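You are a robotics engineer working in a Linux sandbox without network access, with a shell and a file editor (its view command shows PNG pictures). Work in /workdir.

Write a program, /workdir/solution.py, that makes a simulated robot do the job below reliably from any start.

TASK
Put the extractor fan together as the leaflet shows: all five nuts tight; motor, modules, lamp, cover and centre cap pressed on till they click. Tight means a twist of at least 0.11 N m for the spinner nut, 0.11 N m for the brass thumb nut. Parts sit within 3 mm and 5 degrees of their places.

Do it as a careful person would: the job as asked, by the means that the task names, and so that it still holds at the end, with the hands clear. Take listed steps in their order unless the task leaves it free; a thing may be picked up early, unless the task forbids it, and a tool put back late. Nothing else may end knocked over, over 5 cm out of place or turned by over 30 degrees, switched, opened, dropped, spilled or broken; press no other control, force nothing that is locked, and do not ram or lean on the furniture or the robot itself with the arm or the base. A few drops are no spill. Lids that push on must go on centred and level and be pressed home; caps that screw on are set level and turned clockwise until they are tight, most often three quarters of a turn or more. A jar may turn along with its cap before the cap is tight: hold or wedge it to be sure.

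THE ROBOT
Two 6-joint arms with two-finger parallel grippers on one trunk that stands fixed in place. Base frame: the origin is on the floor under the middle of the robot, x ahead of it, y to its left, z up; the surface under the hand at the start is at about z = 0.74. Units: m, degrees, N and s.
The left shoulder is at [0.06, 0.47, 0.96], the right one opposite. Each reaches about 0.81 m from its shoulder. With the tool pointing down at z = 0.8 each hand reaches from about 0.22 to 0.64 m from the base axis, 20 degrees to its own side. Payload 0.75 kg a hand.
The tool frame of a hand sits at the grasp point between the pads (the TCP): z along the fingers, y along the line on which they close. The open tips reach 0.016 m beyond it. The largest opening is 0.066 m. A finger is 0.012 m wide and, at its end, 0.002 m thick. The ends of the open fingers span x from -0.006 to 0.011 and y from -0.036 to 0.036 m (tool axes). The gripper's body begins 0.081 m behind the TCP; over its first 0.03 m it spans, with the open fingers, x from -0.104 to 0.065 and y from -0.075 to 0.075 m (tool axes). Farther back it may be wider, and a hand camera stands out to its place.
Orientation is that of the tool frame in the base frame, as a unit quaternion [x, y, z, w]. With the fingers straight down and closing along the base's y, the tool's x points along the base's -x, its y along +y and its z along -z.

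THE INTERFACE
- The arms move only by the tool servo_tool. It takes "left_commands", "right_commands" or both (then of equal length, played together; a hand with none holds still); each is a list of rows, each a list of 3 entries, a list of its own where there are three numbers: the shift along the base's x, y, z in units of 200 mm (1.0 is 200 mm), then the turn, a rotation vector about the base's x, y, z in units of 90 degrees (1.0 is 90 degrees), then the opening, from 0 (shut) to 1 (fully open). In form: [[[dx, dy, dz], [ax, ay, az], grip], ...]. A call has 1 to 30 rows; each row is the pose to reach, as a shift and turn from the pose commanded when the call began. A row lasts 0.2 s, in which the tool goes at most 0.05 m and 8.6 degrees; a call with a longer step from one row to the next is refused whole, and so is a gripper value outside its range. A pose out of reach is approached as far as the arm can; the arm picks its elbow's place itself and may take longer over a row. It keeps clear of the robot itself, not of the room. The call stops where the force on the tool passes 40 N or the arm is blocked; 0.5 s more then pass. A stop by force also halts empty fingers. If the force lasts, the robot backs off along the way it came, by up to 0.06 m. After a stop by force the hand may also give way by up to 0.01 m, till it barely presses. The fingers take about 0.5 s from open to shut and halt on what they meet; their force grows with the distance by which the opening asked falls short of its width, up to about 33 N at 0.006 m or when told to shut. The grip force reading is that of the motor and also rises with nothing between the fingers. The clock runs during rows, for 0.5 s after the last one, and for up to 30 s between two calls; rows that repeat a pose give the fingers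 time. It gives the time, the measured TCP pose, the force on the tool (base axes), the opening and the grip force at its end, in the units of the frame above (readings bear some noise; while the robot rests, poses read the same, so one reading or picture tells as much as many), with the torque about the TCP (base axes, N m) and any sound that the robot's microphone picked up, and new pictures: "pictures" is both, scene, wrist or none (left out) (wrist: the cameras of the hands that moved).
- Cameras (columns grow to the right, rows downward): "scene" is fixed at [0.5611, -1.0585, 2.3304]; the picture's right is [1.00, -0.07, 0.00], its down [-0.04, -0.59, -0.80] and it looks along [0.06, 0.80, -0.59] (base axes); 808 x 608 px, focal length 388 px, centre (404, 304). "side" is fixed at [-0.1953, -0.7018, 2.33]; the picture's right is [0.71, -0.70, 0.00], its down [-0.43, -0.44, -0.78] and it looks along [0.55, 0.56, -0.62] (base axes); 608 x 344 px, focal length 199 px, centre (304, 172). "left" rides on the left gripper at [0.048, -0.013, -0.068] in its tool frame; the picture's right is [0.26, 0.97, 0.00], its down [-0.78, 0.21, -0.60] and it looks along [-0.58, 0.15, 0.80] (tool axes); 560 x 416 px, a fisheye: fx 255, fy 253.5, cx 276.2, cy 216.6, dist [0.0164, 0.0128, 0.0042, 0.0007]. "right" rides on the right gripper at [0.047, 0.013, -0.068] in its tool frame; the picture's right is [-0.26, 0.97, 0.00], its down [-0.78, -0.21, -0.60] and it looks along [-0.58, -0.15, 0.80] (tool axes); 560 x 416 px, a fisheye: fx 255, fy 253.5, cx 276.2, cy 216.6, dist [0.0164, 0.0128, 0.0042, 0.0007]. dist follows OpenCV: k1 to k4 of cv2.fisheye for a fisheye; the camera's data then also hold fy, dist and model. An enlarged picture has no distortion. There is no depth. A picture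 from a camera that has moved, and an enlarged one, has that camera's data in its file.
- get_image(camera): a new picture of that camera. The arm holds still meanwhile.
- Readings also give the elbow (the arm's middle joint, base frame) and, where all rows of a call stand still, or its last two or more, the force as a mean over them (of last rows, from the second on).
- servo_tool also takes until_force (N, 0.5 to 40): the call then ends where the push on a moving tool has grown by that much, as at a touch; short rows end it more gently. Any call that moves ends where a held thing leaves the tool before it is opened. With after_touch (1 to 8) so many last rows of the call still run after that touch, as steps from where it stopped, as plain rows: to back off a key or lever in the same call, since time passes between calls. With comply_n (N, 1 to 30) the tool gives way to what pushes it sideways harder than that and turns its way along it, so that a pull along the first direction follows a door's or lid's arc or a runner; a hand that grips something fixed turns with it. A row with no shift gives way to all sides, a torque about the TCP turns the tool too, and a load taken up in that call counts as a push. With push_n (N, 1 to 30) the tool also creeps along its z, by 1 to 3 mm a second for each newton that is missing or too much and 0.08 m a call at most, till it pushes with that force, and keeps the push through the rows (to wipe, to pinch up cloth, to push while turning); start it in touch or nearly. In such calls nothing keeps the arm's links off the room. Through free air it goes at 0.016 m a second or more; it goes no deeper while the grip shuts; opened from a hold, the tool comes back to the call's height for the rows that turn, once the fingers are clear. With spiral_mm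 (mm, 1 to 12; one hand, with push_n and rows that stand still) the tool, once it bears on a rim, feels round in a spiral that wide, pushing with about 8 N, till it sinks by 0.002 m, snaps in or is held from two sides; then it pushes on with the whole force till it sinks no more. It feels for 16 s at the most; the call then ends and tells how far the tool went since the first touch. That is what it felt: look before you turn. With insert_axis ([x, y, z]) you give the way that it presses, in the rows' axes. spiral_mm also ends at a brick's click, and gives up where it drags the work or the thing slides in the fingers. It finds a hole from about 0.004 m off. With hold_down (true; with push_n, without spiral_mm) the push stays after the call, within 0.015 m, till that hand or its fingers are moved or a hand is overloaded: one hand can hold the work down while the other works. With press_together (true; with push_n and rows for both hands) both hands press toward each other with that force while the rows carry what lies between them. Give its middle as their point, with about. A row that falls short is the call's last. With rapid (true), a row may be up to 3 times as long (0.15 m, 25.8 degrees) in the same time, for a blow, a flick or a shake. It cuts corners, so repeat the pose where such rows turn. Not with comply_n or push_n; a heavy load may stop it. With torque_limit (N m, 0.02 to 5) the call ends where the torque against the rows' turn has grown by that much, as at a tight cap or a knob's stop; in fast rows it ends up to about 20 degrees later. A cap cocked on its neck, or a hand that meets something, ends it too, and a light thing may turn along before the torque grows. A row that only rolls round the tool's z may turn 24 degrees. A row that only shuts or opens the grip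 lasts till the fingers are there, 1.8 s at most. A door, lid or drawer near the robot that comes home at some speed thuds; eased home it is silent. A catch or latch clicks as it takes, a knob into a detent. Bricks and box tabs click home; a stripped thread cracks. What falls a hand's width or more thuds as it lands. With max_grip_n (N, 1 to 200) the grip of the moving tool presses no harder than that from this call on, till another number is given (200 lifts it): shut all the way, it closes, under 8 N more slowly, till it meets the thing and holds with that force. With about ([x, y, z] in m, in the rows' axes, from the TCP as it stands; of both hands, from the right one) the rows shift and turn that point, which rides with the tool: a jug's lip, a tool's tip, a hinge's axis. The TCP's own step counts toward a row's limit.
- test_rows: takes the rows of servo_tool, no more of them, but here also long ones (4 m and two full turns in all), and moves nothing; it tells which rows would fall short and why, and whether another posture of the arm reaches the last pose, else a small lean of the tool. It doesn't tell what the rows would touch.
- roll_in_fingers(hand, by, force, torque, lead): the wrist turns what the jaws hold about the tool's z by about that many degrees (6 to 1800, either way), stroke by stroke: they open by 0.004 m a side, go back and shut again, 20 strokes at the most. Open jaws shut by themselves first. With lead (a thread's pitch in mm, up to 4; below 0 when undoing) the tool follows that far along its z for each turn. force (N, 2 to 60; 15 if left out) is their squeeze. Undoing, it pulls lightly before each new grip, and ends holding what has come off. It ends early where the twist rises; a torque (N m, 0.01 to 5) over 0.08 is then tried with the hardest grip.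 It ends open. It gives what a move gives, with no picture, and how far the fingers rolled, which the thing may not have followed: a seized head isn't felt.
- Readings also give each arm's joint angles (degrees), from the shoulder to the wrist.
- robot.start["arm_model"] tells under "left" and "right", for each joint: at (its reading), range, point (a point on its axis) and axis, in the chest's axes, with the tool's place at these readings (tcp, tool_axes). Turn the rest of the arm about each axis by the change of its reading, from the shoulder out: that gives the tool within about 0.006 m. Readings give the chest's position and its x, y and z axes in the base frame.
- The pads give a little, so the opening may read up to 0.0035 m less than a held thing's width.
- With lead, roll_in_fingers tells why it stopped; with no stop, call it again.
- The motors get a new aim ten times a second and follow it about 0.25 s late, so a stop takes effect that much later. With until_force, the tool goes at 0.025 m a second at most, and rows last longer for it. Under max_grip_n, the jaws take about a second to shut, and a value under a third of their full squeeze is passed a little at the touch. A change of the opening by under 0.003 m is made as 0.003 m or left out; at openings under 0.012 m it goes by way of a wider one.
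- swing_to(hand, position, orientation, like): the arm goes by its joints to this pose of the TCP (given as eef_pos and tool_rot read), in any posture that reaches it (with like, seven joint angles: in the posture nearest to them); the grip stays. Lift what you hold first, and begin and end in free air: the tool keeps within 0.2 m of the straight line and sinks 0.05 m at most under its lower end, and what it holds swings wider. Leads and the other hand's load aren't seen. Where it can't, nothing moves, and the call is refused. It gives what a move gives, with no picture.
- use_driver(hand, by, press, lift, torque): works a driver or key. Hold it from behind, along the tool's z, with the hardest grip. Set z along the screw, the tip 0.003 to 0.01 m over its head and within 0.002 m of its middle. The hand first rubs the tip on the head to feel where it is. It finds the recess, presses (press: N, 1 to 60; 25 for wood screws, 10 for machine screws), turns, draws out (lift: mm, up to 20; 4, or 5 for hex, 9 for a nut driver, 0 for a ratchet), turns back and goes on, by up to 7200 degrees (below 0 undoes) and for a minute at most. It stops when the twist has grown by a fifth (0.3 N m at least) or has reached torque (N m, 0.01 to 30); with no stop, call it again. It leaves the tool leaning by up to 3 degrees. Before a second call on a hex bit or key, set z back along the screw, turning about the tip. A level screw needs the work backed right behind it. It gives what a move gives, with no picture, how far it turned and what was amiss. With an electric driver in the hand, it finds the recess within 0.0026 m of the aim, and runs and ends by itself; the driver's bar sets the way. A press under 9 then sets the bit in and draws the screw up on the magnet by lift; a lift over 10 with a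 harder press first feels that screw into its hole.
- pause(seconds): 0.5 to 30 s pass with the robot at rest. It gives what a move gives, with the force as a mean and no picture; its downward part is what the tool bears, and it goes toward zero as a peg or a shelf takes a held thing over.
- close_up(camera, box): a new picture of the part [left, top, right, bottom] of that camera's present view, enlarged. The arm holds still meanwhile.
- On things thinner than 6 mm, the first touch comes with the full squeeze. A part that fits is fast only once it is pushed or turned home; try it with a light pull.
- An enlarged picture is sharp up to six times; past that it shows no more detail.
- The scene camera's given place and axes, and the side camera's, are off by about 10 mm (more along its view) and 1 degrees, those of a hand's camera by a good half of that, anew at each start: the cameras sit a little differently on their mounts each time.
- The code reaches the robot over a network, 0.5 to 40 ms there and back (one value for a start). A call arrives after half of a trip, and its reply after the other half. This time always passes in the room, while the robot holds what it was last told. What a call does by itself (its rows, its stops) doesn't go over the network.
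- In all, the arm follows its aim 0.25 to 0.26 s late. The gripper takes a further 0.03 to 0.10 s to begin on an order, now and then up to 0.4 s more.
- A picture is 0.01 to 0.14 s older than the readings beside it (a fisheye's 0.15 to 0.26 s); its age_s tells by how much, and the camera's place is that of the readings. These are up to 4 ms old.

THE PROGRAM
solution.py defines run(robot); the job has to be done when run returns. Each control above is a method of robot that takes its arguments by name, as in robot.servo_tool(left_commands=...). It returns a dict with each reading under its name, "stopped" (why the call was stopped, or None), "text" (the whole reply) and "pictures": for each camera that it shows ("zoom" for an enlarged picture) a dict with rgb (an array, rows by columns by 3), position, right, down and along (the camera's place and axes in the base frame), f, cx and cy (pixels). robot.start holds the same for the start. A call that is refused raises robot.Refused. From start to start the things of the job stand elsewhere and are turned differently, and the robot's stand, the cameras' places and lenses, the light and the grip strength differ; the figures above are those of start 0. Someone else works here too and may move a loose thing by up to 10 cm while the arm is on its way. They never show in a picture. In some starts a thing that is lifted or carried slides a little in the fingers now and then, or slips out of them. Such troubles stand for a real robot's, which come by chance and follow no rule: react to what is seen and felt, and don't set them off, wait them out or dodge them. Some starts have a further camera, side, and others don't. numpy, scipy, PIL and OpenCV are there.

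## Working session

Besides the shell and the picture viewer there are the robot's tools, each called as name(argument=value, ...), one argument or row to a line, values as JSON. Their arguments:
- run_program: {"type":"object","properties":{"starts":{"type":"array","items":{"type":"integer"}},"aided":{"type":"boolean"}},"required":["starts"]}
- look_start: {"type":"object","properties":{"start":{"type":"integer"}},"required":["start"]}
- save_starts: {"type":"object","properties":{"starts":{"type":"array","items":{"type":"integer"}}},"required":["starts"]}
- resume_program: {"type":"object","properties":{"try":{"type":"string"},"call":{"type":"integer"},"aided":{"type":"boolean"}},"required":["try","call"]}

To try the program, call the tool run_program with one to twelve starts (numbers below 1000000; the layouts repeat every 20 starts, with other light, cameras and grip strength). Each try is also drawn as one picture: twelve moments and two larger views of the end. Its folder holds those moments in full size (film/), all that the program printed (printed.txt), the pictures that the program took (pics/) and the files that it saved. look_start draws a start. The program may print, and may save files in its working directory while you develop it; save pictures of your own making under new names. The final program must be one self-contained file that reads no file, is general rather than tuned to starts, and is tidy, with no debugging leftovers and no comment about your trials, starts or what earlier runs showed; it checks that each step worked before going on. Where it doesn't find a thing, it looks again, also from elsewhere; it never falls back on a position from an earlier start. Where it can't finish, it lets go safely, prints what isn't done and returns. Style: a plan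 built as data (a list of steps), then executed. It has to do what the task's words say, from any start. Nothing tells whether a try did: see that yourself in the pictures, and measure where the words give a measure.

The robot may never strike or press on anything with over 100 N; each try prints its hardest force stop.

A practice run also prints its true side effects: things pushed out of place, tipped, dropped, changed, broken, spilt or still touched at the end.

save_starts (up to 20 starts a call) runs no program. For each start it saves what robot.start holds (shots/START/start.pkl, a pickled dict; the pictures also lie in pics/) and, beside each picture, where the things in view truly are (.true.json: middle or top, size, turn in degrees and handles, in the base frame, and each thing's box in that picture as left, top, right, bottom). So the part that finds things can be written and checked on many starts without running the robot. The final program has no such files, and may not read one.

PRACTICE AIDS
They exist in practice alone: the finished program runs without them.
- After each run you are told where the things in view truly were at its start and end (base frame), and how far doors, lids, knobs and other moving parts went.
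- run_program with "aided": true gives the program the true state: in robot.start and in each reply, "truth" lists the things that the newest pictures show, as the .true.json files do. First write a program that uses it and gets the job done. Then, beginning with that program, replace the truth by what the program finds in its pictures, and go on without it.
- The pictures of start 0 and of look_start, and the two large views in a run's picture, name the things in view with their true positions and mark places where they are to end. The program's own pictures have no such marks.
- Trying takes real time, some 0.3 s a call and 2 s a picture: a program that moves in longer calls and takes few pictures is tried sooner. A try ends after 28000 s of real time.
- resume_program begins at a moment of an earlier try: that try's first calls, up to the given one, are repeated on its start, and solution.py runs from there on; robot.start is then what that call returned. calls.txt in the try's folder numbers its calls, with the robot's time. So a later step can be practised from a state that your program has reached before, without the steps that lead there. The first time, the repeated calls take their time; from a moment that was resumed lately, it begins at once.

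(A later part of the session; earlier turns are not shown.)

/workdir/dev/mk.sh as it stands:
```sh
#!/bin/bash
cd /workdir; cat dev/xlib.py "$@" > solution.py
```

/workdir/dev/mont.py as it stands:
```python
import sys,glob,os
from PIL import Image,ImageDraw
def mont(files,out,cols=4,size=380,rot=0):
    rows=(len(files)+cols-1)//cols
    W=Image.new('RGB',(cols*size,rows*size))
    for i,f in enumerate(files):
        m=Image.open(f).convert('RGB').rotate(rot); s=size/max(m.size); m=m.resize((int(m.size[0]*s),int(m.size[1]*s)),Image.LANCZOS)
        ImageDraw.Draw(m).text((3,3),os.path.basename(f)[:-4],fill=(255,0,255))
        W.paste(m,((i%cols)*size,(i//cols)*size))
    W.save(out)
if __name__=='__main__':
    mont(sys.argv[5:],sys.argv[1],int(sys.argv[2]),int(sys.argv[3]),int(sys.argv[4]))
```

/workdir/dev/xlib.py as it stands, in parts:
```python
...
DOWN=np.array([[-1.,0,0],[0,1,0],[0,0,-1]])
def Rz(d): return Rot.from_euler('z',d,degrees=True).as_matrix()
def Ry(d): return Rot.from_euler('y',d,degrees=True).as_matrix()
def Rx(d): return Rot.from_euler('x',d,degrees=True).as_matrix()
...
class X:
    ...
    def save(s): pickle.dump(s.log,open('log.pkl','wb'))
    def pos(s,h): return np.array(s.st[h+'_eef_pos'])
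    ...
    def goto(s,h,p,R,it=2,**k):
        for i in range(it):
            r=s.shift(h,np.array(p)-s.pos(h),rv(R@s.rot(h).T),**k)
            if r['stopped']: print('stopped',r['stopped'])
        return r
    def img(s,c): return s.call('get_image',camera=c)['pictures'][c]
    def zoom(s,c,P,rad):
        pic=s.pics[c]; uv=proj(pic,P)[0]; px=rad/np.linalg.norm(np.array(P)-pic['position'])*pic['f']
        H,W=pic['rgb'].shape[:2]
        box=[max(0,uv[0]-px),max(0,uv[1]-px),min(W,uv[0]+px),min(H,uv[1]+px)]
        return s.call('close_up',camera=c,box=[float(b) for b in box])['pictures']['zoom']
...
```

View /workdir/pics/a.png

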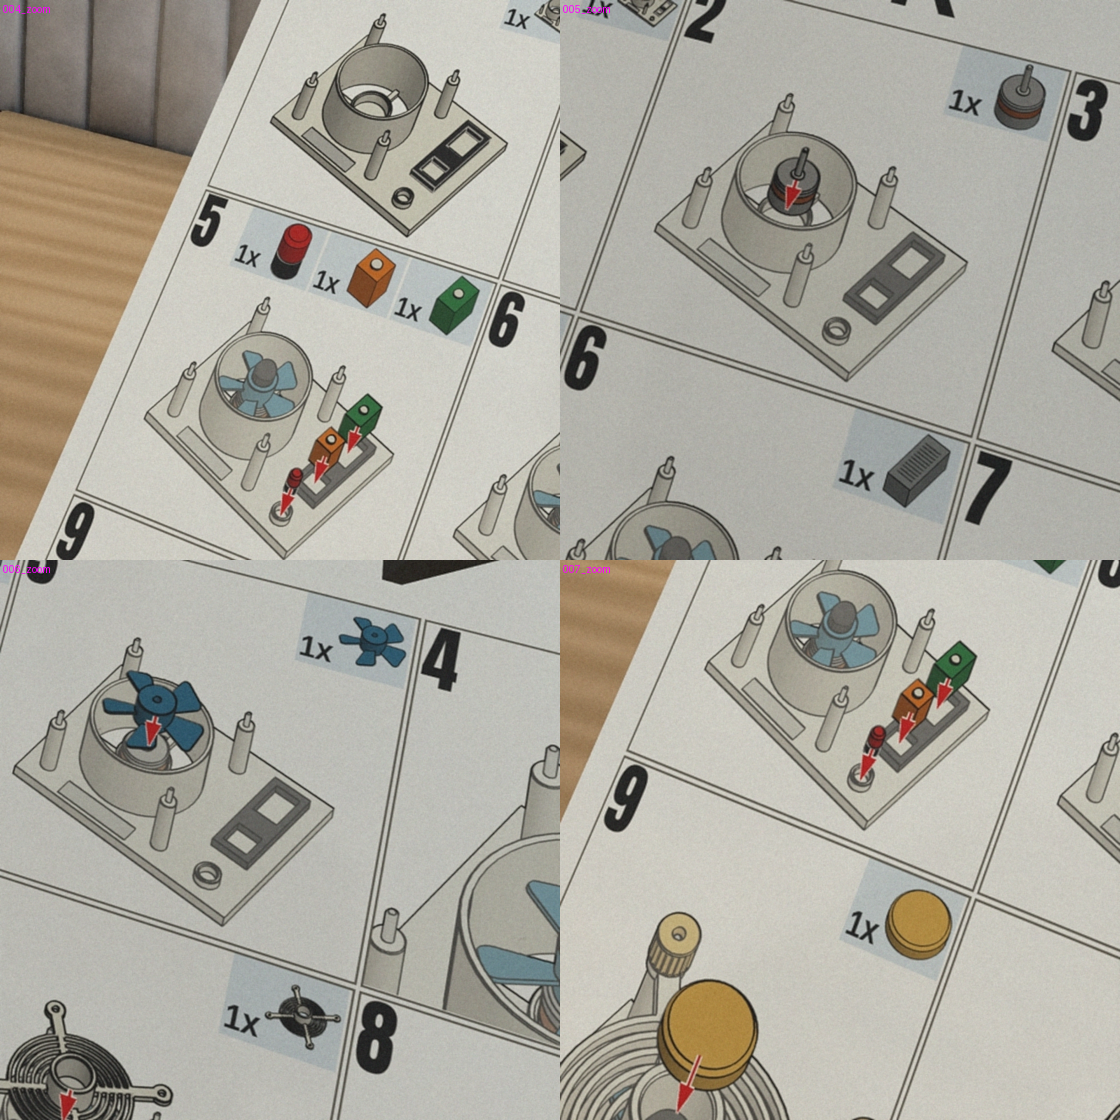

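View /workdir/pics/b.png

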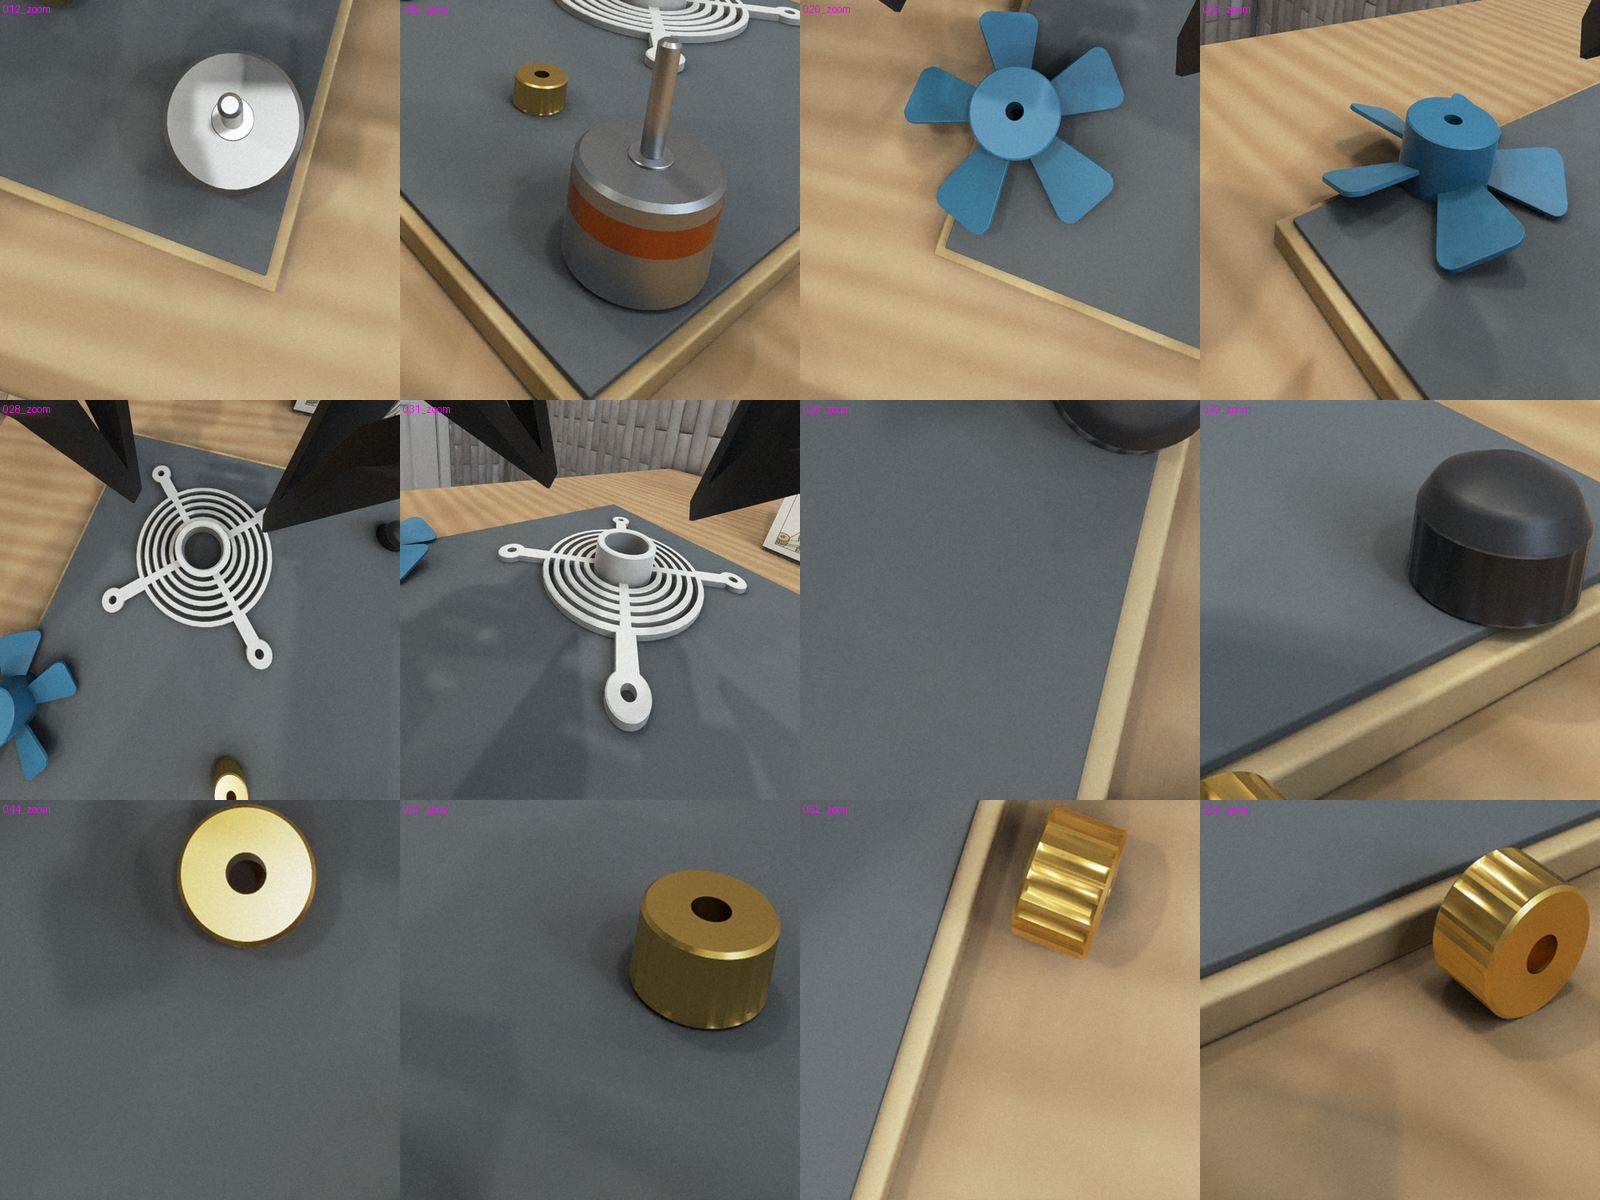

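View /workdir/pics/c.png

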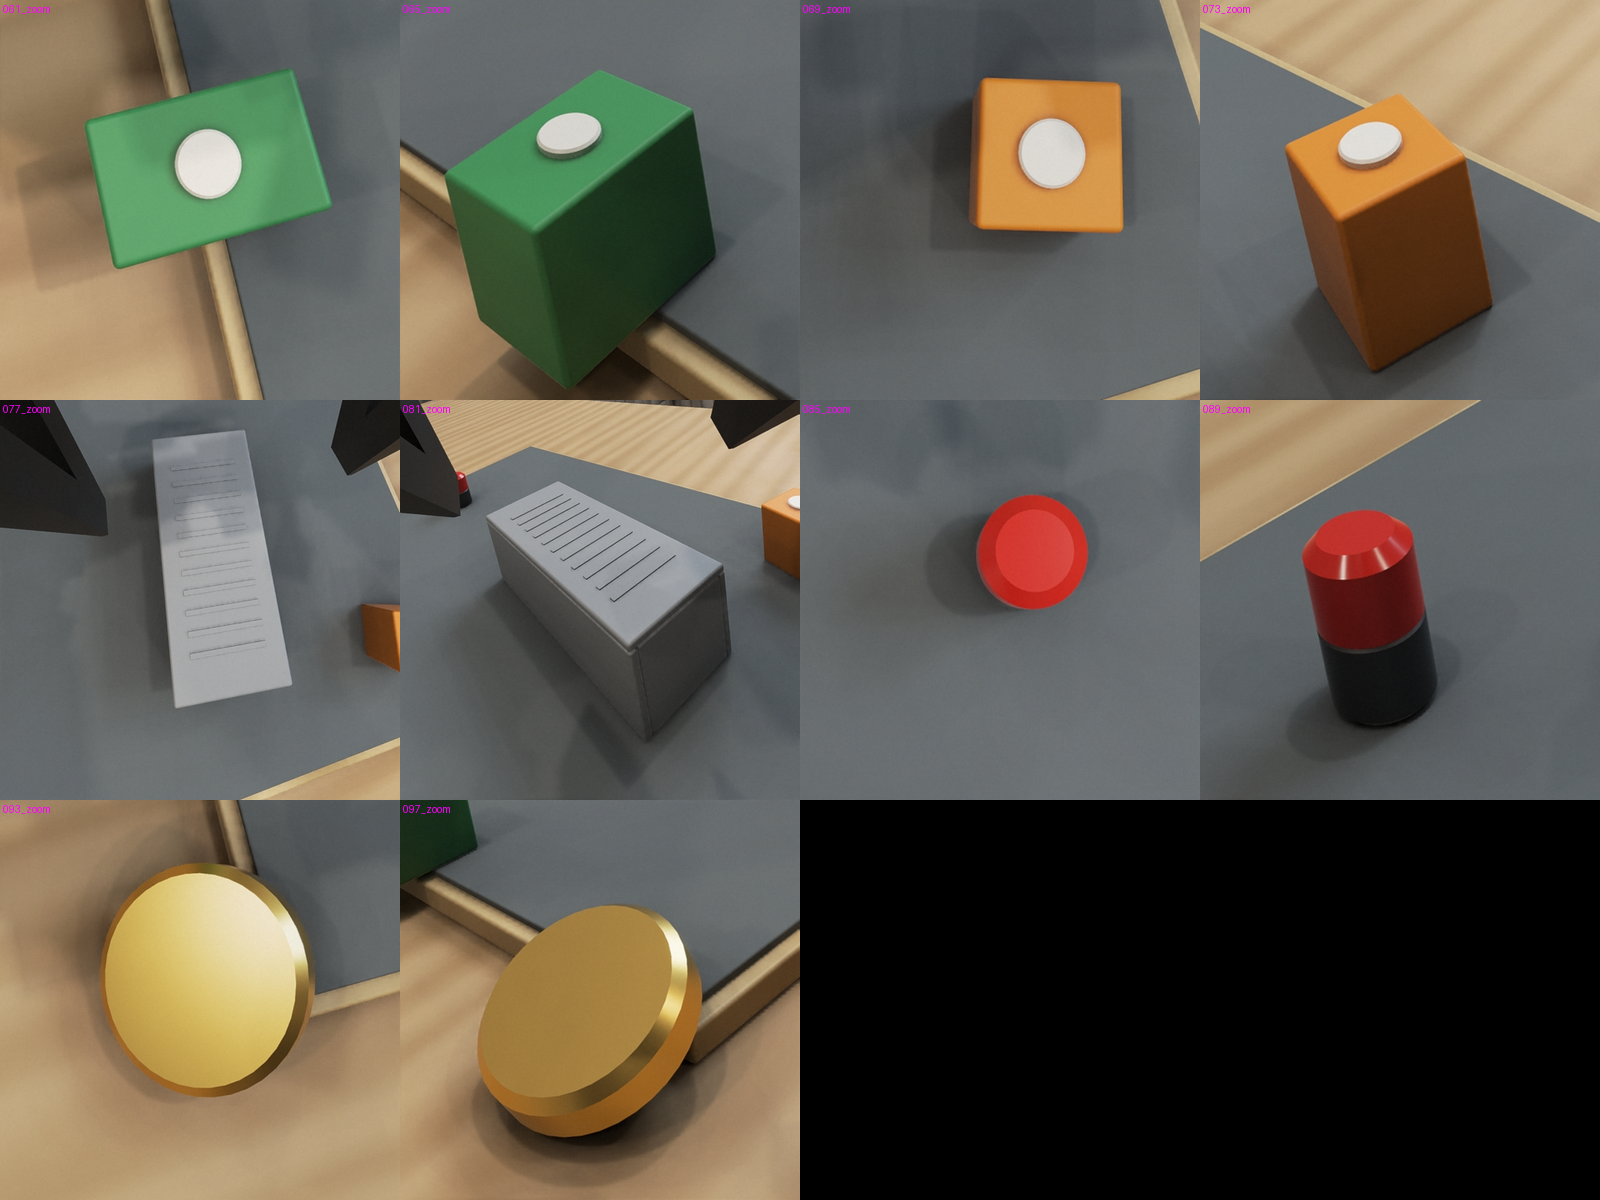

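```bash
cd /workdir; python3 - <<'E'
import json,pickle,numpy as np
from PIL import Image
S={}
for s in range(20):
    for c in ['scene','left','right','side']:
        try: d=json.load(open(f'shots/{s}/pics/000_{c}.true.json'))
        except: continue
        for t in d['things']:
            S.setdefault(t['name'],set()).add((tuple(t['size']),t['foot_top_z'][0] if t['tilt']==0 else None))
for k,v in S.items(): print(k,v)
W=Image.new('RGB',(5*320,4*280))
for s in range(20):
    d=pickle.load(open(f'shots/{s}/start.pkl','rb')); p=d['pictures']['scene']
    print(s,list(d['pictures']),p['position'],p['along'],p['f'],p['rgb'].shape,d['chest position'],d['left_eef_pos'],d['right_eef_pos'],d['pictures']['left']['f'])
    c=(np.array([0.45,0,0.75])-p['position'])@np.array([p['right'],p['down'],p['along']]).T
    u,v=p['cx']+p['f']*c[0]/c[2],p['cy']+p['f']*c[1]/c[2]
    W.paste(Image.fromarray(p['rgb']).crop((u-160,v-140,u+160,v+140)),((s%5)*320,(s//5)*280))
W.save('pics/a.png')
E
```

```text
fan housing {((0.216, 0.16, 0.079), 0.74)}
impeller {((0.085, 0.089, 0.024), 0.749), ((0.085, 0.089, 0.024), None)}
fan grille {((0.134, 0.134, 0.024), None), ((0.134, 0.134, 0.024), 0.749)}
fan motor {((0.04, 0.04, 0.063), None), ((0.04, 0.04, 0.063), 0.749)}
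spinner nut {((0.024, 0.024, 0.018), 0.749), ((0.024, 0.024, 0.018), 0.74), ((0.024, 0.024, 0.018), None)}
timer module {((0.022, 0.034, 0.03), None), ((0.022, 0.034, 0.03), 0.749)}
humidity sensor {((0.022, 0.022, 0.03), None), ((0.022, 0.022, 0.03), 0.749)}
pilot lamp {((0.014, 0.014, 0.024), 0.749), ((0.014, 0.014, 0.024), 0.74), ((0.014, 0.014, 0.024), None)}
terminal cover {((0.042, 0.099, 0.036), None), ((0.042, 0.099, 0.036), 0.749)}
brass thumb nut {((0.02, 0.019, 0.012), None), ((0.02, 0.019, 0.012), 0.749), ((0.02, 0.019, 0.012), 0.74)}
brass centre cap {((0.042, 0.042, 0.014), None), ((0.042, 0.042, 0.014), 0.749), ((0.042, 0.042, 0.014), 0.74)}
fan fittings board {((0.27, 0.3, 0.009), 0.74)}
fan parts board {((0.27, 0.3, 0.009), 0.74)}
fan leaflet {((0.42, 0.193, 0.265), 0.74)}
0 ['scene', 'right', 'left', 'side'] [ 0.5611 -1.0585  2.3304] [ 0.0568  0.8027 -0.5937] 388.4 (608, 808, 3) [0.0002, 0.0001, 0.9601] [0.2854, 0.0532, 1.0644] [0.2609, -0.1257, 1.0712] 255.0
1 ['scene', 'right', 'left', 'side'] [0.6845 1.1052 2.2432] [ 0.0165 -0.8462 -0.5327] 385.3 (608, 808, 3) [-0.0, 0.0, 0.96] [0.3517, 0.0419, 0.9832] [0.3971, -0.3449, 1.0583] 255.0
2 ['scene', 'right', 'left', 'side'] [-0.5866  1.2987  1.9272] [ 0.6422 -0.7022 -0.3074] 475.8 (608, 808, 3) [0.0, 0.0, 0.9602] [0.3405, 0.2426, 1.0626] [0.3402, -0.0987, 1.0411] 255.0
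3 ['scene', 'right', 'left', 'side'] [-0.1304 -1.1061  1.9388] [ 0.4689  0.8018 -0.3704] 377.8 (608, 808, 3) [-0.0001, 0.0001, 0.96] [0.3662, 0.2017, 1.0469] [0.3326, -0.1218, 0.9883] 255.0
4 ['scene', 'right', 'left', 'side'] [-0.1246  0.0205  1.4882] [ 0.6032  0.1496 -0.7834] 365.4 (608, 808, 3) [0.0001, -0.0, 0.9601] [0.3501, 0.2301, 1.0884] [0.3502, -0.0507, 1.005] 255.0
5 ['scene', 'right', 'left', 'side'] [ 0.9321 -1.0772  2.3049] [-0.1622  0.8092 -0.5647] 396.6 (608, 808, 3) [-0.0001, -0.0001, 0.9601] [0.3021, 0.185, 1.0863] [0.3347, -0.1162, 0.9916] 255.0
6 ['scene', 'right', 'left', 'side'] [-0.2214 -1.3071  2.3209] [ 0.431   0.7502 -0.5015] 465.6 (608, 808, 3) [-0.0001, -0.0, 0.96] [0.2835, 0.0601, 1.0518] [0.3507, -0.2284, 1.0267] 255.0
7 ['scene', 'right', 'left', 'side'] [-0.2646 -0.7271  2.2682] [ 0.5801  0.5965 -0.5546] 375.0 (608, 808, 3) [0.0002, -0.0001, 0.96] [0.3299, 0.1305, 1.0588] [0.2665, -0.1142, 1.0663] 255.0
8 ['scene', 'right', 'left', 'side'] [ 0.8255 -0.9523  2.3371] [-0.1268  0.7928 -0.5962] 394.9 (608, 808, 3) [-0.0001, -0.0002, 0.96] [0.3657, 0.2034, 0.9938] [0.2878, -0.0394, 1.0501] 255.0
9 ['scene', 'right', 'left', 'side'] [ 0.8404 -1.1496  2.1927] [-0.0888  0.8671 -0.4902] 389.3 (608, 808, 3) [0.0001, 0.0001, 0.96] [0.2799, 0.0785, 1.0827] [0.359, -0.2144, 1.0588] 255.0
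10 ['scene', 'right', 'left', 'side'] [-0.0589  0.8913  2.2228] [ 0.4886 -0.6869 -0.5381] 369.7 (608, 808, 3) [-0.0001, -0.0001, 0.9601] [0.3439, 0.0831, 1.0334] [0.3835, -0.2849, 1.0474] 255.0
11 ['scene', 'right', 'left', 'side'] [-0.1522 -0.8551  2.265 ] [ 0.5083  0.6381 -0.5783] 355.4 (608, 808, 3) [-0.0001, -0.0001, 0.9601] [0.3273, 0.1342, 1.001] [0.3177, -0.1563, 1.0394] 255.0
12 ['scene', 'right', 'left', 'side'] [-0.5743 -1.1012  2.0577] [ 0.6307  0.6793 -0.3751] 465.7 (608, 808, 3) [-0.0001, -0.0002, 0.96] [0.2696, 0.1078, 1.0766] [0.3677, -0.1988, 1.0047] 255.0
13 ['scene', 'right', 'left', 'side'] [0.8253 1.5957 2.0893] [-0.1318 -0.9235 -0.3604] 480.3 (608, 808, 3) [-0.0002, 0.0001, 0.96] [0.331, 0.1258, 1.0307] [0.365, -0.2041, 1.0008] 255.0
14 ['scene', 'right', 'left', 'side'] [0.7445 1.0776 2.2815] [-0.0343 -0.8264 -0.562 ] 387.0 (608, 808, 3) [0.0001, -0.0001, 0.9599] [0.3398, 0.1002, 1.0392] [0.2629, -0.1225, 1.0691] 255.0
15 ['scene', 'right', 'left', 'side'] [ 0.9232 -1.1771  2.292 ] [-0.161   0.8169 -0.5539] 396.1 (608, 808, 3) [-0.0, 0.0001, 0.9599] [0.3452, 0.0809, 1.0396] [0.392, -0.2975, 1.0794] 255.0
16 ['scene', 'right', 'left', 'side'] [0.5031 1.416  1.8115] [ 0.0791 -0.9528 -0.2932] 356.0 (608, 808, 3) [0.0001, 0.0001, 0.9599] [0.3236, 0.145, 1.0441] [0.3349, -0.1147, 1.0143] 255.0
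17 ['scene', 'right', 'left', 'side'] [ 0.108  -1.1696  1.793 ] [ 0.2846  0.91   -0.3015] 356.4 (608, 808, 3) [0.0001, -0.0001, 0.9601] [0.4113, 0.3684, 1.045] [0.284, -0.0594, 1.0679] 255.0
18 ['scene', 'right', 'left', 'side'] [-0.6804  1.668   1.9126] [ 0.5638 -0.7872 -0.2499] 581.4 (608, 808, 3) [0.0002, 0.0, 0.96] [0.3239, 0.1435, 1.0007] [0.3248, -0.1409, 1.0116] 255.0
19 ['scene', 'right', 'left', 'side'] [-0.7925  1.4298  2.2504] [ 0.6283 -0.6736 -0.3893] 579.8 (608, 808, 3) [0.0003, 0.0, 0.9599] [0.2661, 0.1165, 1.0813] [0.332, -0.1232, 1.0529] 255.0
```

View /workdir/pics/a.png

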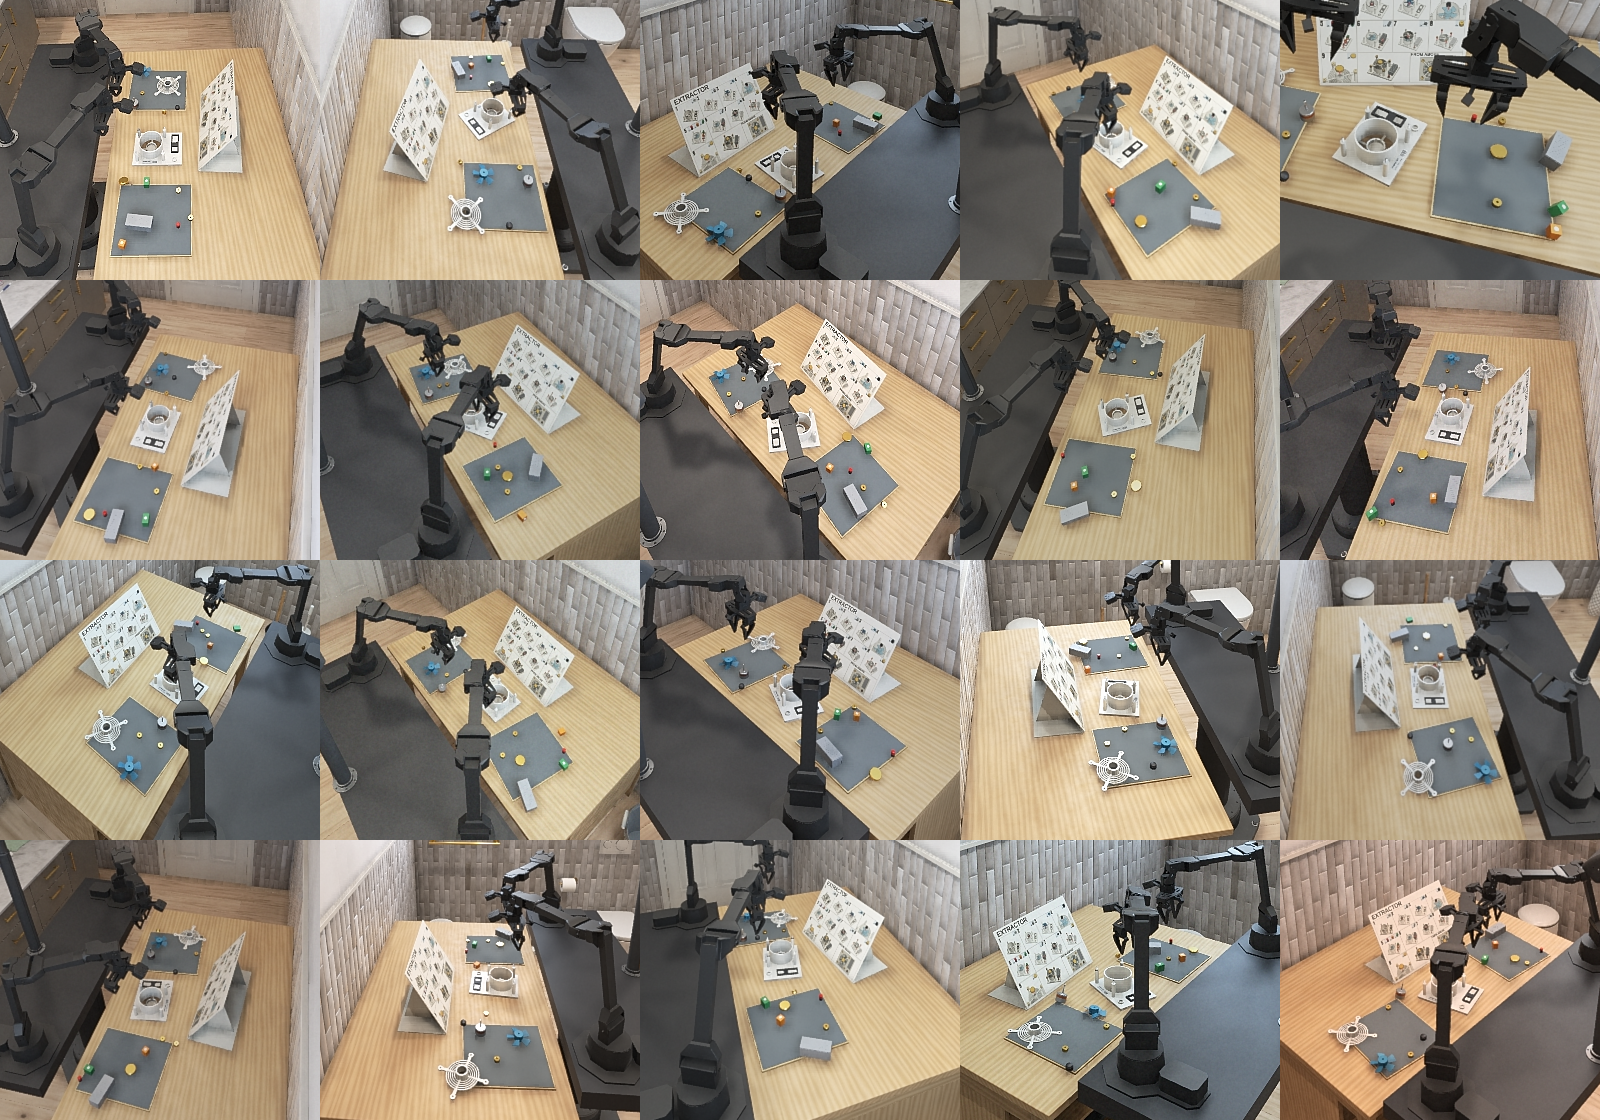

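```bash
cd /workdir; cat > dev/e3.py <<'E'
def run(robot):
    x=X(robot); T={}
    for t in x.st['truth']: T.setdefault(t['name'],[]).append(np.array(t['centre']))
    H=T['fan housing'][0].copy(); H[2]=0.77
    rng=np.random.default_rng(1)
    for h,o,sg in (('left','right',1),('right','left',-1)):
        x.goto(o,[0.30,-0.35*sg,1.0],DOWN,it=1)
        x.goto(h,[0.35,0.1*sg,1.0],DOWN,it=1)
        for yaw,pitch,roll,tc in [(0,10,0,(0,0,.16)),(0,-30,0,(0,0,.16)),(-40,-20,0,(0,0,.15)),(-80,-35,0,(0,0,.15)),(-120,0,0,(0,0,.15)),(-160,-10,0,(0,0,.15)),(-90,10,0,(0,0,.2)),(-60,0,15,(0,0,.22)),(-20,0,-15,(0,0,.2)),(20,0,0,(0,0,.14)),(40,-15,0,(0,0,.14)),(-30,15,0,(0,0,.12)),(-50,-55,0,(0,0,.17)),(-40,0,0,(0.03,0,.24))]:
            R=Rz(yaw*sg)@Ry(pitch)@Rx(roll*sg)@DOWN
            x.goto(h,H-R@np.array(tc),R,it=1,hold=3)
            x.img(h); x.zoom(h,H,0.135)
        x.goto(h,[0.35,0.1*sg,1.0],DOWN,it=1)
    # gripper views
    x.goto('left',[0.40,0.22,1.0],DOWN,it=1)
    x.goto('right',[0.40,0.0,1.0],Rz(0)@DOWN,it=1)
    R=Rz(-90)@Ry(-70)@DOWN
    x.goto('left',[0.40,0.14,1.06],R,it=1)
    for g,yaw in ((1,0),(1,90),(0.3,90),(0.0,90)):
        x.goto('right',[0.40,0.0,1.0],Rz(yaw)@DOWN,it=1,grip=g,hold=4)
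        x.img('left'); x.zoom('left',x.pos('right')+[0,0,0.04],0.09); x.img('right')
        print(x.st['right_grip_width'],x.st['right_grip_force'])
    x.save()
E
dev/mk.sh dev/e3.py
```

```text
(no output)
```

run_program(
  starts=[0],
  aided=true,
)

```text
start 0: the program ran to its end; ended at 67 s after 109 calls; force stops 0; side effects: none; picture: runs/005_start0/film.png
truly, at the start (base frame, m): fan housing middle [0.442, -0.027, 0.779], turned -2.0 degrees; impeller middle [0.349, 0.444, 0.761], turned 164.0 degrees; fan grille middle [0.486, 0.338, 0.761], turned 177.0 degrees; fan motor middle [0.321, 0.216, 0.78], turned -125.0 degrees; spinner nut middle [0.534, 0.189, 0.758], turned 126.0 degrees; timer module middle [0.4, -0.192, 0.764], turned 178.0 degrees; humidity sensor middle [0.322, -0.421, 0.764], turned -19.0 degrees; pilot lamp middle [0.528, -0.367, 0.761], turned 161.0 degrees; terminal cover middle [0.381, -0.351, 0.767], turned -99.0 degrees; brass thumb nut middle [0.354, 0.291, 0.755], turned 48.0 degrees; brass thumb nut middle [0.468, 0.169, 0.75], turned 173.0 degrees; brass thumb nut middle [0.531, -0.23, 0.755], turned 30.0 degrees; brass thumb nut middle [0.577, -0.34, 0.755], turned -90.0 degrees; brass centre cap middle [0.303, -0.175, 0.752], turned 33.0 degrees; fan fittings board middle [0.433, -0.327, 0.744], turned -93.0 degrees; fan parts board middle [0.435, 0.319, 0.744], turned -93.0 degrees
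truly, at the end (base frame, m): fan housing middle [0.442, -0.027, 0.779], turned -2.0 degrees; impeller middle [0.349, 0.444, 0.761], turned 164.0 degrees; fan grille middle [0.486, 0.338, 0.761], turned 177.0 degrees; fan motor middle [0.321, 0.216, 0.78], turned -125.0 degrees; spinner nut middle [0.534, 0.189, 0.758], turned 126.0 degrees; timer module middle [0.4, -0.192, 0.764], turned 178.0 degrees; humidity sensor middle [0.322, -0.421, 0.764], turned -19.0 degrees; pilot lamp middle [0.528, -0.367, 0.761], turned 161.0 degrees; terminal cover middle [0.381, -0.351, 0.767], turned -99.0 degrees; brass thumb nut middle [0.354, 0.291, 0.755], turned 48.0 degrees; brass thumb nut middle [0.468, 0.169, 0.75], turned 173.0 degrees; brass thumb nut middle [0.531, -0.23, 0.755], turned 30.0 degrees; brass thumb nut middle [0.577, -0.34, 0.755], turned -90.0 degrees; brass centre cap middle [0.303, -0.175, 0.752], turned 33.0 degrees; fan fittings board middle [0.433, -0.327, 0.744], turned -93.0 degrees; fan parts board middle [0.435, 0.319, 0.744], turned -93.0 degrees
0.0659 0.0
0.0659 0.1
0.0197 0.1
0.0 25.9
```

```bash
cd /workdir; d=$(ls -d runs/* | tail -1); python3 dev/mont.py pics/a.png 5 320 180 $(ls $d/pics/*zoom.png | head -15);  python3 dev/mont.py pics/b.png 4 420 180 $(ls $d/pics/*zoom.png | tail -4) $(ls $d/pics/*right.png | tail -4)
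```

```text
(no output)
```

View /workdir/pics/a.png

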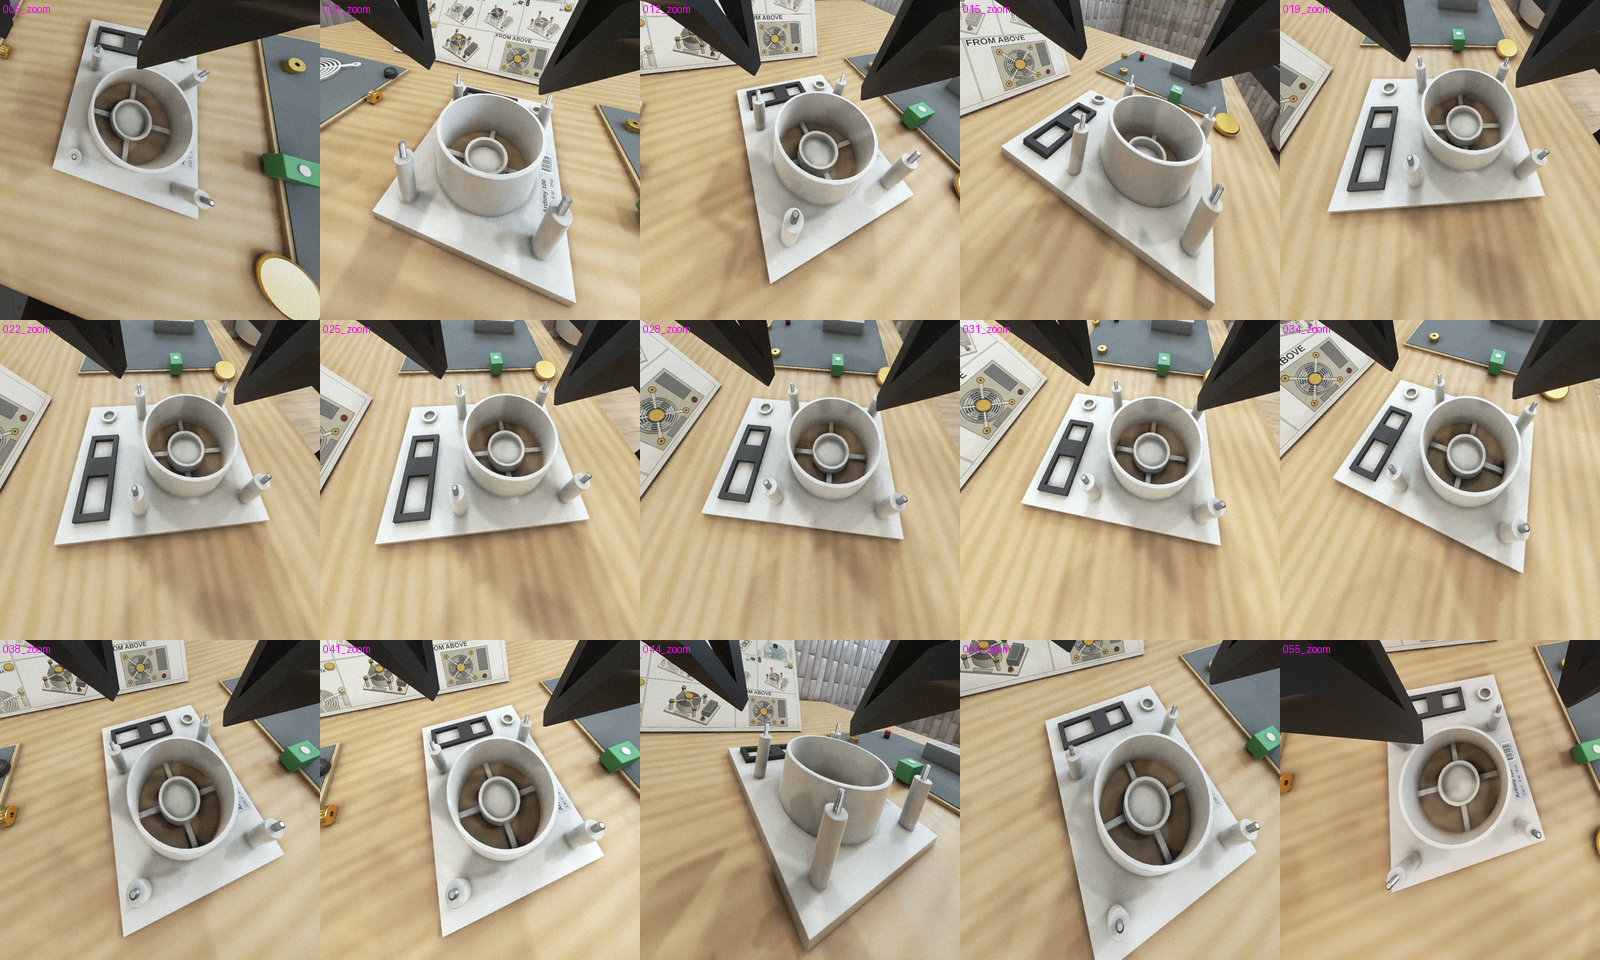

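View /workdir/pics/b.png

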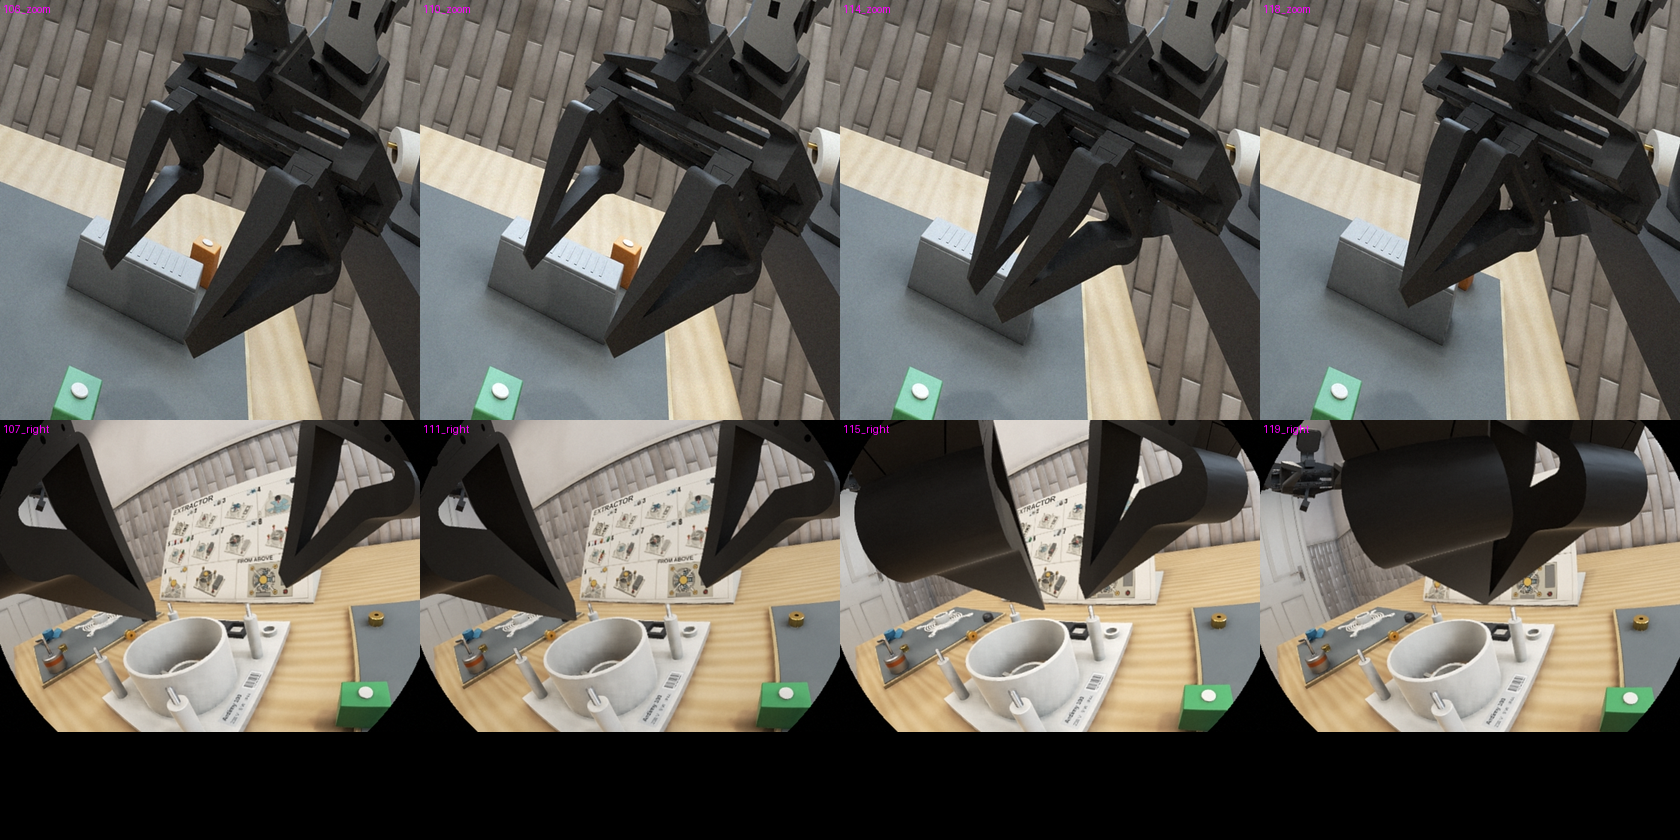

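```bash
cd /workdir; python3 - <<'E'
import pickle,numpy as np
L=pickle.load(open('runs/005_start0/log.pkl','rb'))
seen=set()
for i,(n,k,r) in enumerate(L):
    if n=='servo_tool':
        h='left' if 'left_commands' in k else 'right'
        extra=[l for l in r['text'].split('\n') if not l.startswith(('clock','left_','right_','chest','left joints','right joints'))]
        if extra: print(i,h,len(k[h+'_commands']),r[h+'_eef_pos'],r[h+'_joint angles'],r['stopped'],extra, [a for a in r if a not in L[0][2]])
E
```

```text
2 left 8 [0.4128, 0.0362, 0.965] [49.4, 56.7, 0.0, 16.1, 4.3, 110.4, 50.6] None ['left hand out of reach, approached as far as the arm can: row 3 (row 3: the arm is stretched; short by 0.013 m and 1.0 degrees)'] ['left hand out of reach, approached as far as the arm can', "left joints allow a turn about the tool's z of"]
14 left 10 [0.4388, -0.0025, 0.9229] [48.5, 60.7, 0.0, 16.9, 8.4, 96.3, -60.6] None ['left hand out of reach, approached as far as the arm can: row 6 (row 6: the arm is stretched; short by 0.011 m and 6.0 degrees)'] ['left hand out of reach, approached as far as the arm can', "left joints allow a turn about the tool's z of"]
17 left 10 [0.4391, -0.0029, 0.9264] [48.6, 60.9, 0.0, 15.7, 8.3, 96.8, -61.8] None ['left hand out of reach, approached as far as the arm can: row 1 (row 1: the arm is stretched; short by 0.005 m and 6.0 degrees)'] ['left hand out of reach, approached as far as the arm can', "left joints allow a turn about the tool's z of"]
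20 left 7 [0.4388, -0.0028, 0.9262] [48.7, 61.1, 0.0, 15.4, 8.0, 97.0, -61.7] None ['left hand out of reach, approached as far as the arm can: row 1 (row 1: the arm is stretched; short by 0.018 m and 7.0 degrees)'] ['left hand out of reach, approached as far as the arm can', "left joints allow a turn about the tool's z of"]
23 left 10 [0.4267, -0.0126, 0.9178] [51.9, 61.3, 0.0, 16.3, 2.6, 96.3, -48.4] None ['left hand out of reach, approached as far as the arm can: row 2 (row 2: the arm is stretched; short by 0.007 m and 4.0 degrees)'] ['left hand out of reach, approached as far as the arm can', "left joints allow a turn about the tool's z of"]
26 left 14 [0.4261, -0.0112, 0.9186] [51.9, 59.9, 0.0, 19.0, 2.5, 95.2, -45.2] None ['left hand out of reach, approached as far as the arm can: row 1 (row 1: the arm is stretched; short by 0.004 m and 4.0 degrees)'] ['left hand out of reach, approached as far as the arm can', "left joints allow a turn about the tool's z of"]
29 left 18 [0.4284, -0.0109, 0.9389] [52.1, 60.6, 0.0, 13.6, 1.3, 98.2, -33.0] None ['left hand out of reach, approached as far as the arm can: row 2 (row 2: the arm is stretched; short by 0.003 m and 4.0 degrees)'] ['left hand out of reach, approached as far as the arm can', "left joints allow a turn about the tool's z of"]
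32 left 19 [0.4211, -0.0251, 0.9231] [56.6, 61.3, 0.0, 15.8, -8.3, 94.7, 20.5] None ['left hand out of reach, approached as far as the arm can: row 7 (row 7: the arm is stretched; short by 0.003 m and 4.0 degrees)'] ['left hand out of reach, approached as far as the arm can', "left joints allow a turn about the tool's z of"]
35 left 7 [0.4211, -0.0252, 0.9232] [56.6, 61.3, 0.0, 15.7, -8.3, 94.7, 20.5] None ['left hand out of reach, approached as far as the arm can: row 1 (row 1: the arm is stretched; short by 0.015 m and 7.0 degrees)'] ['left hand out of reach, approached as far as the arm can', "left joints allow a turn about the tool's z of"]
38 left 9 [0.3685, 0.0539, 0.8701] [56.3, 20.9, 0.0, 112.1, -61.5, 8.4, 69.0] None ["left hand out of reach, approached as far as the arm can: row 5 (row 5: the arm can't take that pose from this posture; short by 0.008 m and 3.0 degrees)"] ['left hand out of reach, approached as far as the arm can', "left joints allow a turn about the tool's z of"]
41 left 9 [0.4341, -0.0142, 0.977] [53.0, 51.7, 0.0, 24.5, -2.2, 89.9, 11.1] None ['left hand out of reach, approached as far as the arm can: row 5 (row 5: the arm is stretched; short by 0.026 m and 6.0 degrees)'] ['left hand out of reach, approached as far as the arm can', "left joints allow a turn about the tool's z of"]
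47 right 7 [0.43, -0.049, 0.9473] [47.1, 58.8, 0.0, 15.5, 4.9, 110.3, 48.5] None ['right hand out of reach, approached as far as the arm can: row 3 (row 3: the arm is stretched; short by 0.014 m and 1.0 degrees)'] ['right hand out of reach, approached as far as the arm can']
62 right 9 [0.443, -0.0297, 0.9223] [48.6, 62.4, 0.0, 13.0, 1.2, 104.7, -74.7] None ['right hand out of reach, approached as far as the arm can: row 1 (row 1: the arm is stretched; short by 0.004 m and 3.0 degrees)'] ['right hand out of reach, approached as far as the arm can']
65 right 8 [0.4426, -0.0304, 0.9223] [48.6, 62.5, 0.0, 12.8, 1.2, 105.0, -74.3] None ['right hand out of reach, approached as far as the arm can: row 1 (row 1: the arm is stretched; short by 0.011 m and 6.0 degrees)'] ['right hand out of reach, approached as far as the arm can']
68 right 12 [0.4039, -0.0071, 0.9684] [57.5, 55.9, 0.0, 17.7, -12.5, 104.4, -20.1] None ['right hand out of reach, approached as far as the arm can: row 8 (row 8: the arm is stretched; short by 0.01 m and 7.0 degrees)'] ['right hand out of reach, approached as far as the arm can']
80 right 13 [0.4176, -0.0047, 0.9029] [56.7, 64.3, 0.0, 13.9, -12.9, 102.8, 86.3] None ['right hand out of reach, approached as far as the arm can: row 2 (row 2: the arm is stretched; short by 0.007 m and 7.0 degrees)'] ['right hand out of reach, approached as far as the arm can']
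83 right 15 [0.3546, -0.1263, 0.8648] [50.6, 13.4, 0.0, 131.8, -169.9, 15.9, 173.9] None ['right hand out of reach, approached as far as the arm can: row 12 (row 12: joint 6 at its end (1 is at the shoulder); short by 0.01 m and 6.0 degrees)'] ['right hand out of reach, approached as far as the arm can']
86 right 10 [0.3634, -0.1187, 0.8735] [50.3, 12.8, 0.0, 125.7, -143.1, 4.2, 147.6] None ["right hand out of reach, approached as far as the arm can: row 1 (row 1: the arm can't take that pose from this posture; short by 0.007 m and 2.0 degrees)"] ['right hand out of reach, approached as far as the arm can']
89 right 9 [0.3633, -0.1185, 0.874] [50.2, 12.7, 0.0, 125.4, -137.7, 3.5, 142.9] None ["right hand out of reach, approached as far as the arm can: row 1 (row 1: the arm can't take that pose from this posture; short by 0.015 m and 7.0 degrees)"] ['right hand out of reach, approached as far as the arm can']
91 right 9 [0.3639, -0.1172, 0.8756] [50.3, 12.6, 0.0, 124.9, -126.4, 2.8, 131.9] None ["right hand out of reach, approached as far as the arm can: row 1 (row 1: the arm can't take that pose from this posture; short by 0.022 m and 7.0 degrees)"] ['right hand out of reach, approached as far as the arm can']
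93 right 12 [0.3645, -0.1163, 0.8777] [50.4, 12.5, 0.0, 124.5, -113.3, 2.8, 119.3] None ["right hand out of reach, approached as far as the arm can: row 1 (row 1: the arm can't take that pose from this posture; short by 0.021 m and 7.0 degrees)"] ['right hand out of reach, approached as far as the arm can']
97 right 12 [0.3649, -0.116, 0.8783] [50.4, 12.5, 0.0, 124.4, -112.1, 2.8, 118.1] None ["right hand out of reach, approached as far as the arm can: row 1 (row 1: the arm can't take that pose from this posture; short by 0.02 m and 7.0 degrees)"] ['right hand out of reach, approached as far as the arm can']
101 right 12 [0.3649, -0.1143, 0.8796] [50.4, 12.4, 0.0, 124.1, -111.8, 2.5, 117.3] None ["right hand out of reach, approached as far as the arm can: row 1 (row 1: the arm can't take that pose from this posture; short by 0.02 m and 8.0 degrees)"] ['right hand out of reach, approached as far as the arm can']
105 right 12 [0.3646, -0.1127, 0.8803] [50.4, 12.4, 0.0, 124.0, -112.6, 2.1, 117.8] None ["right hand out of reach, approached as far as the arm can: row 1 (row 1: the arm can't take that pose from this posture; short by 0.019 m and 7.0 degrees)"] ['right hand out of reach, approached as far as the arm can']
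```

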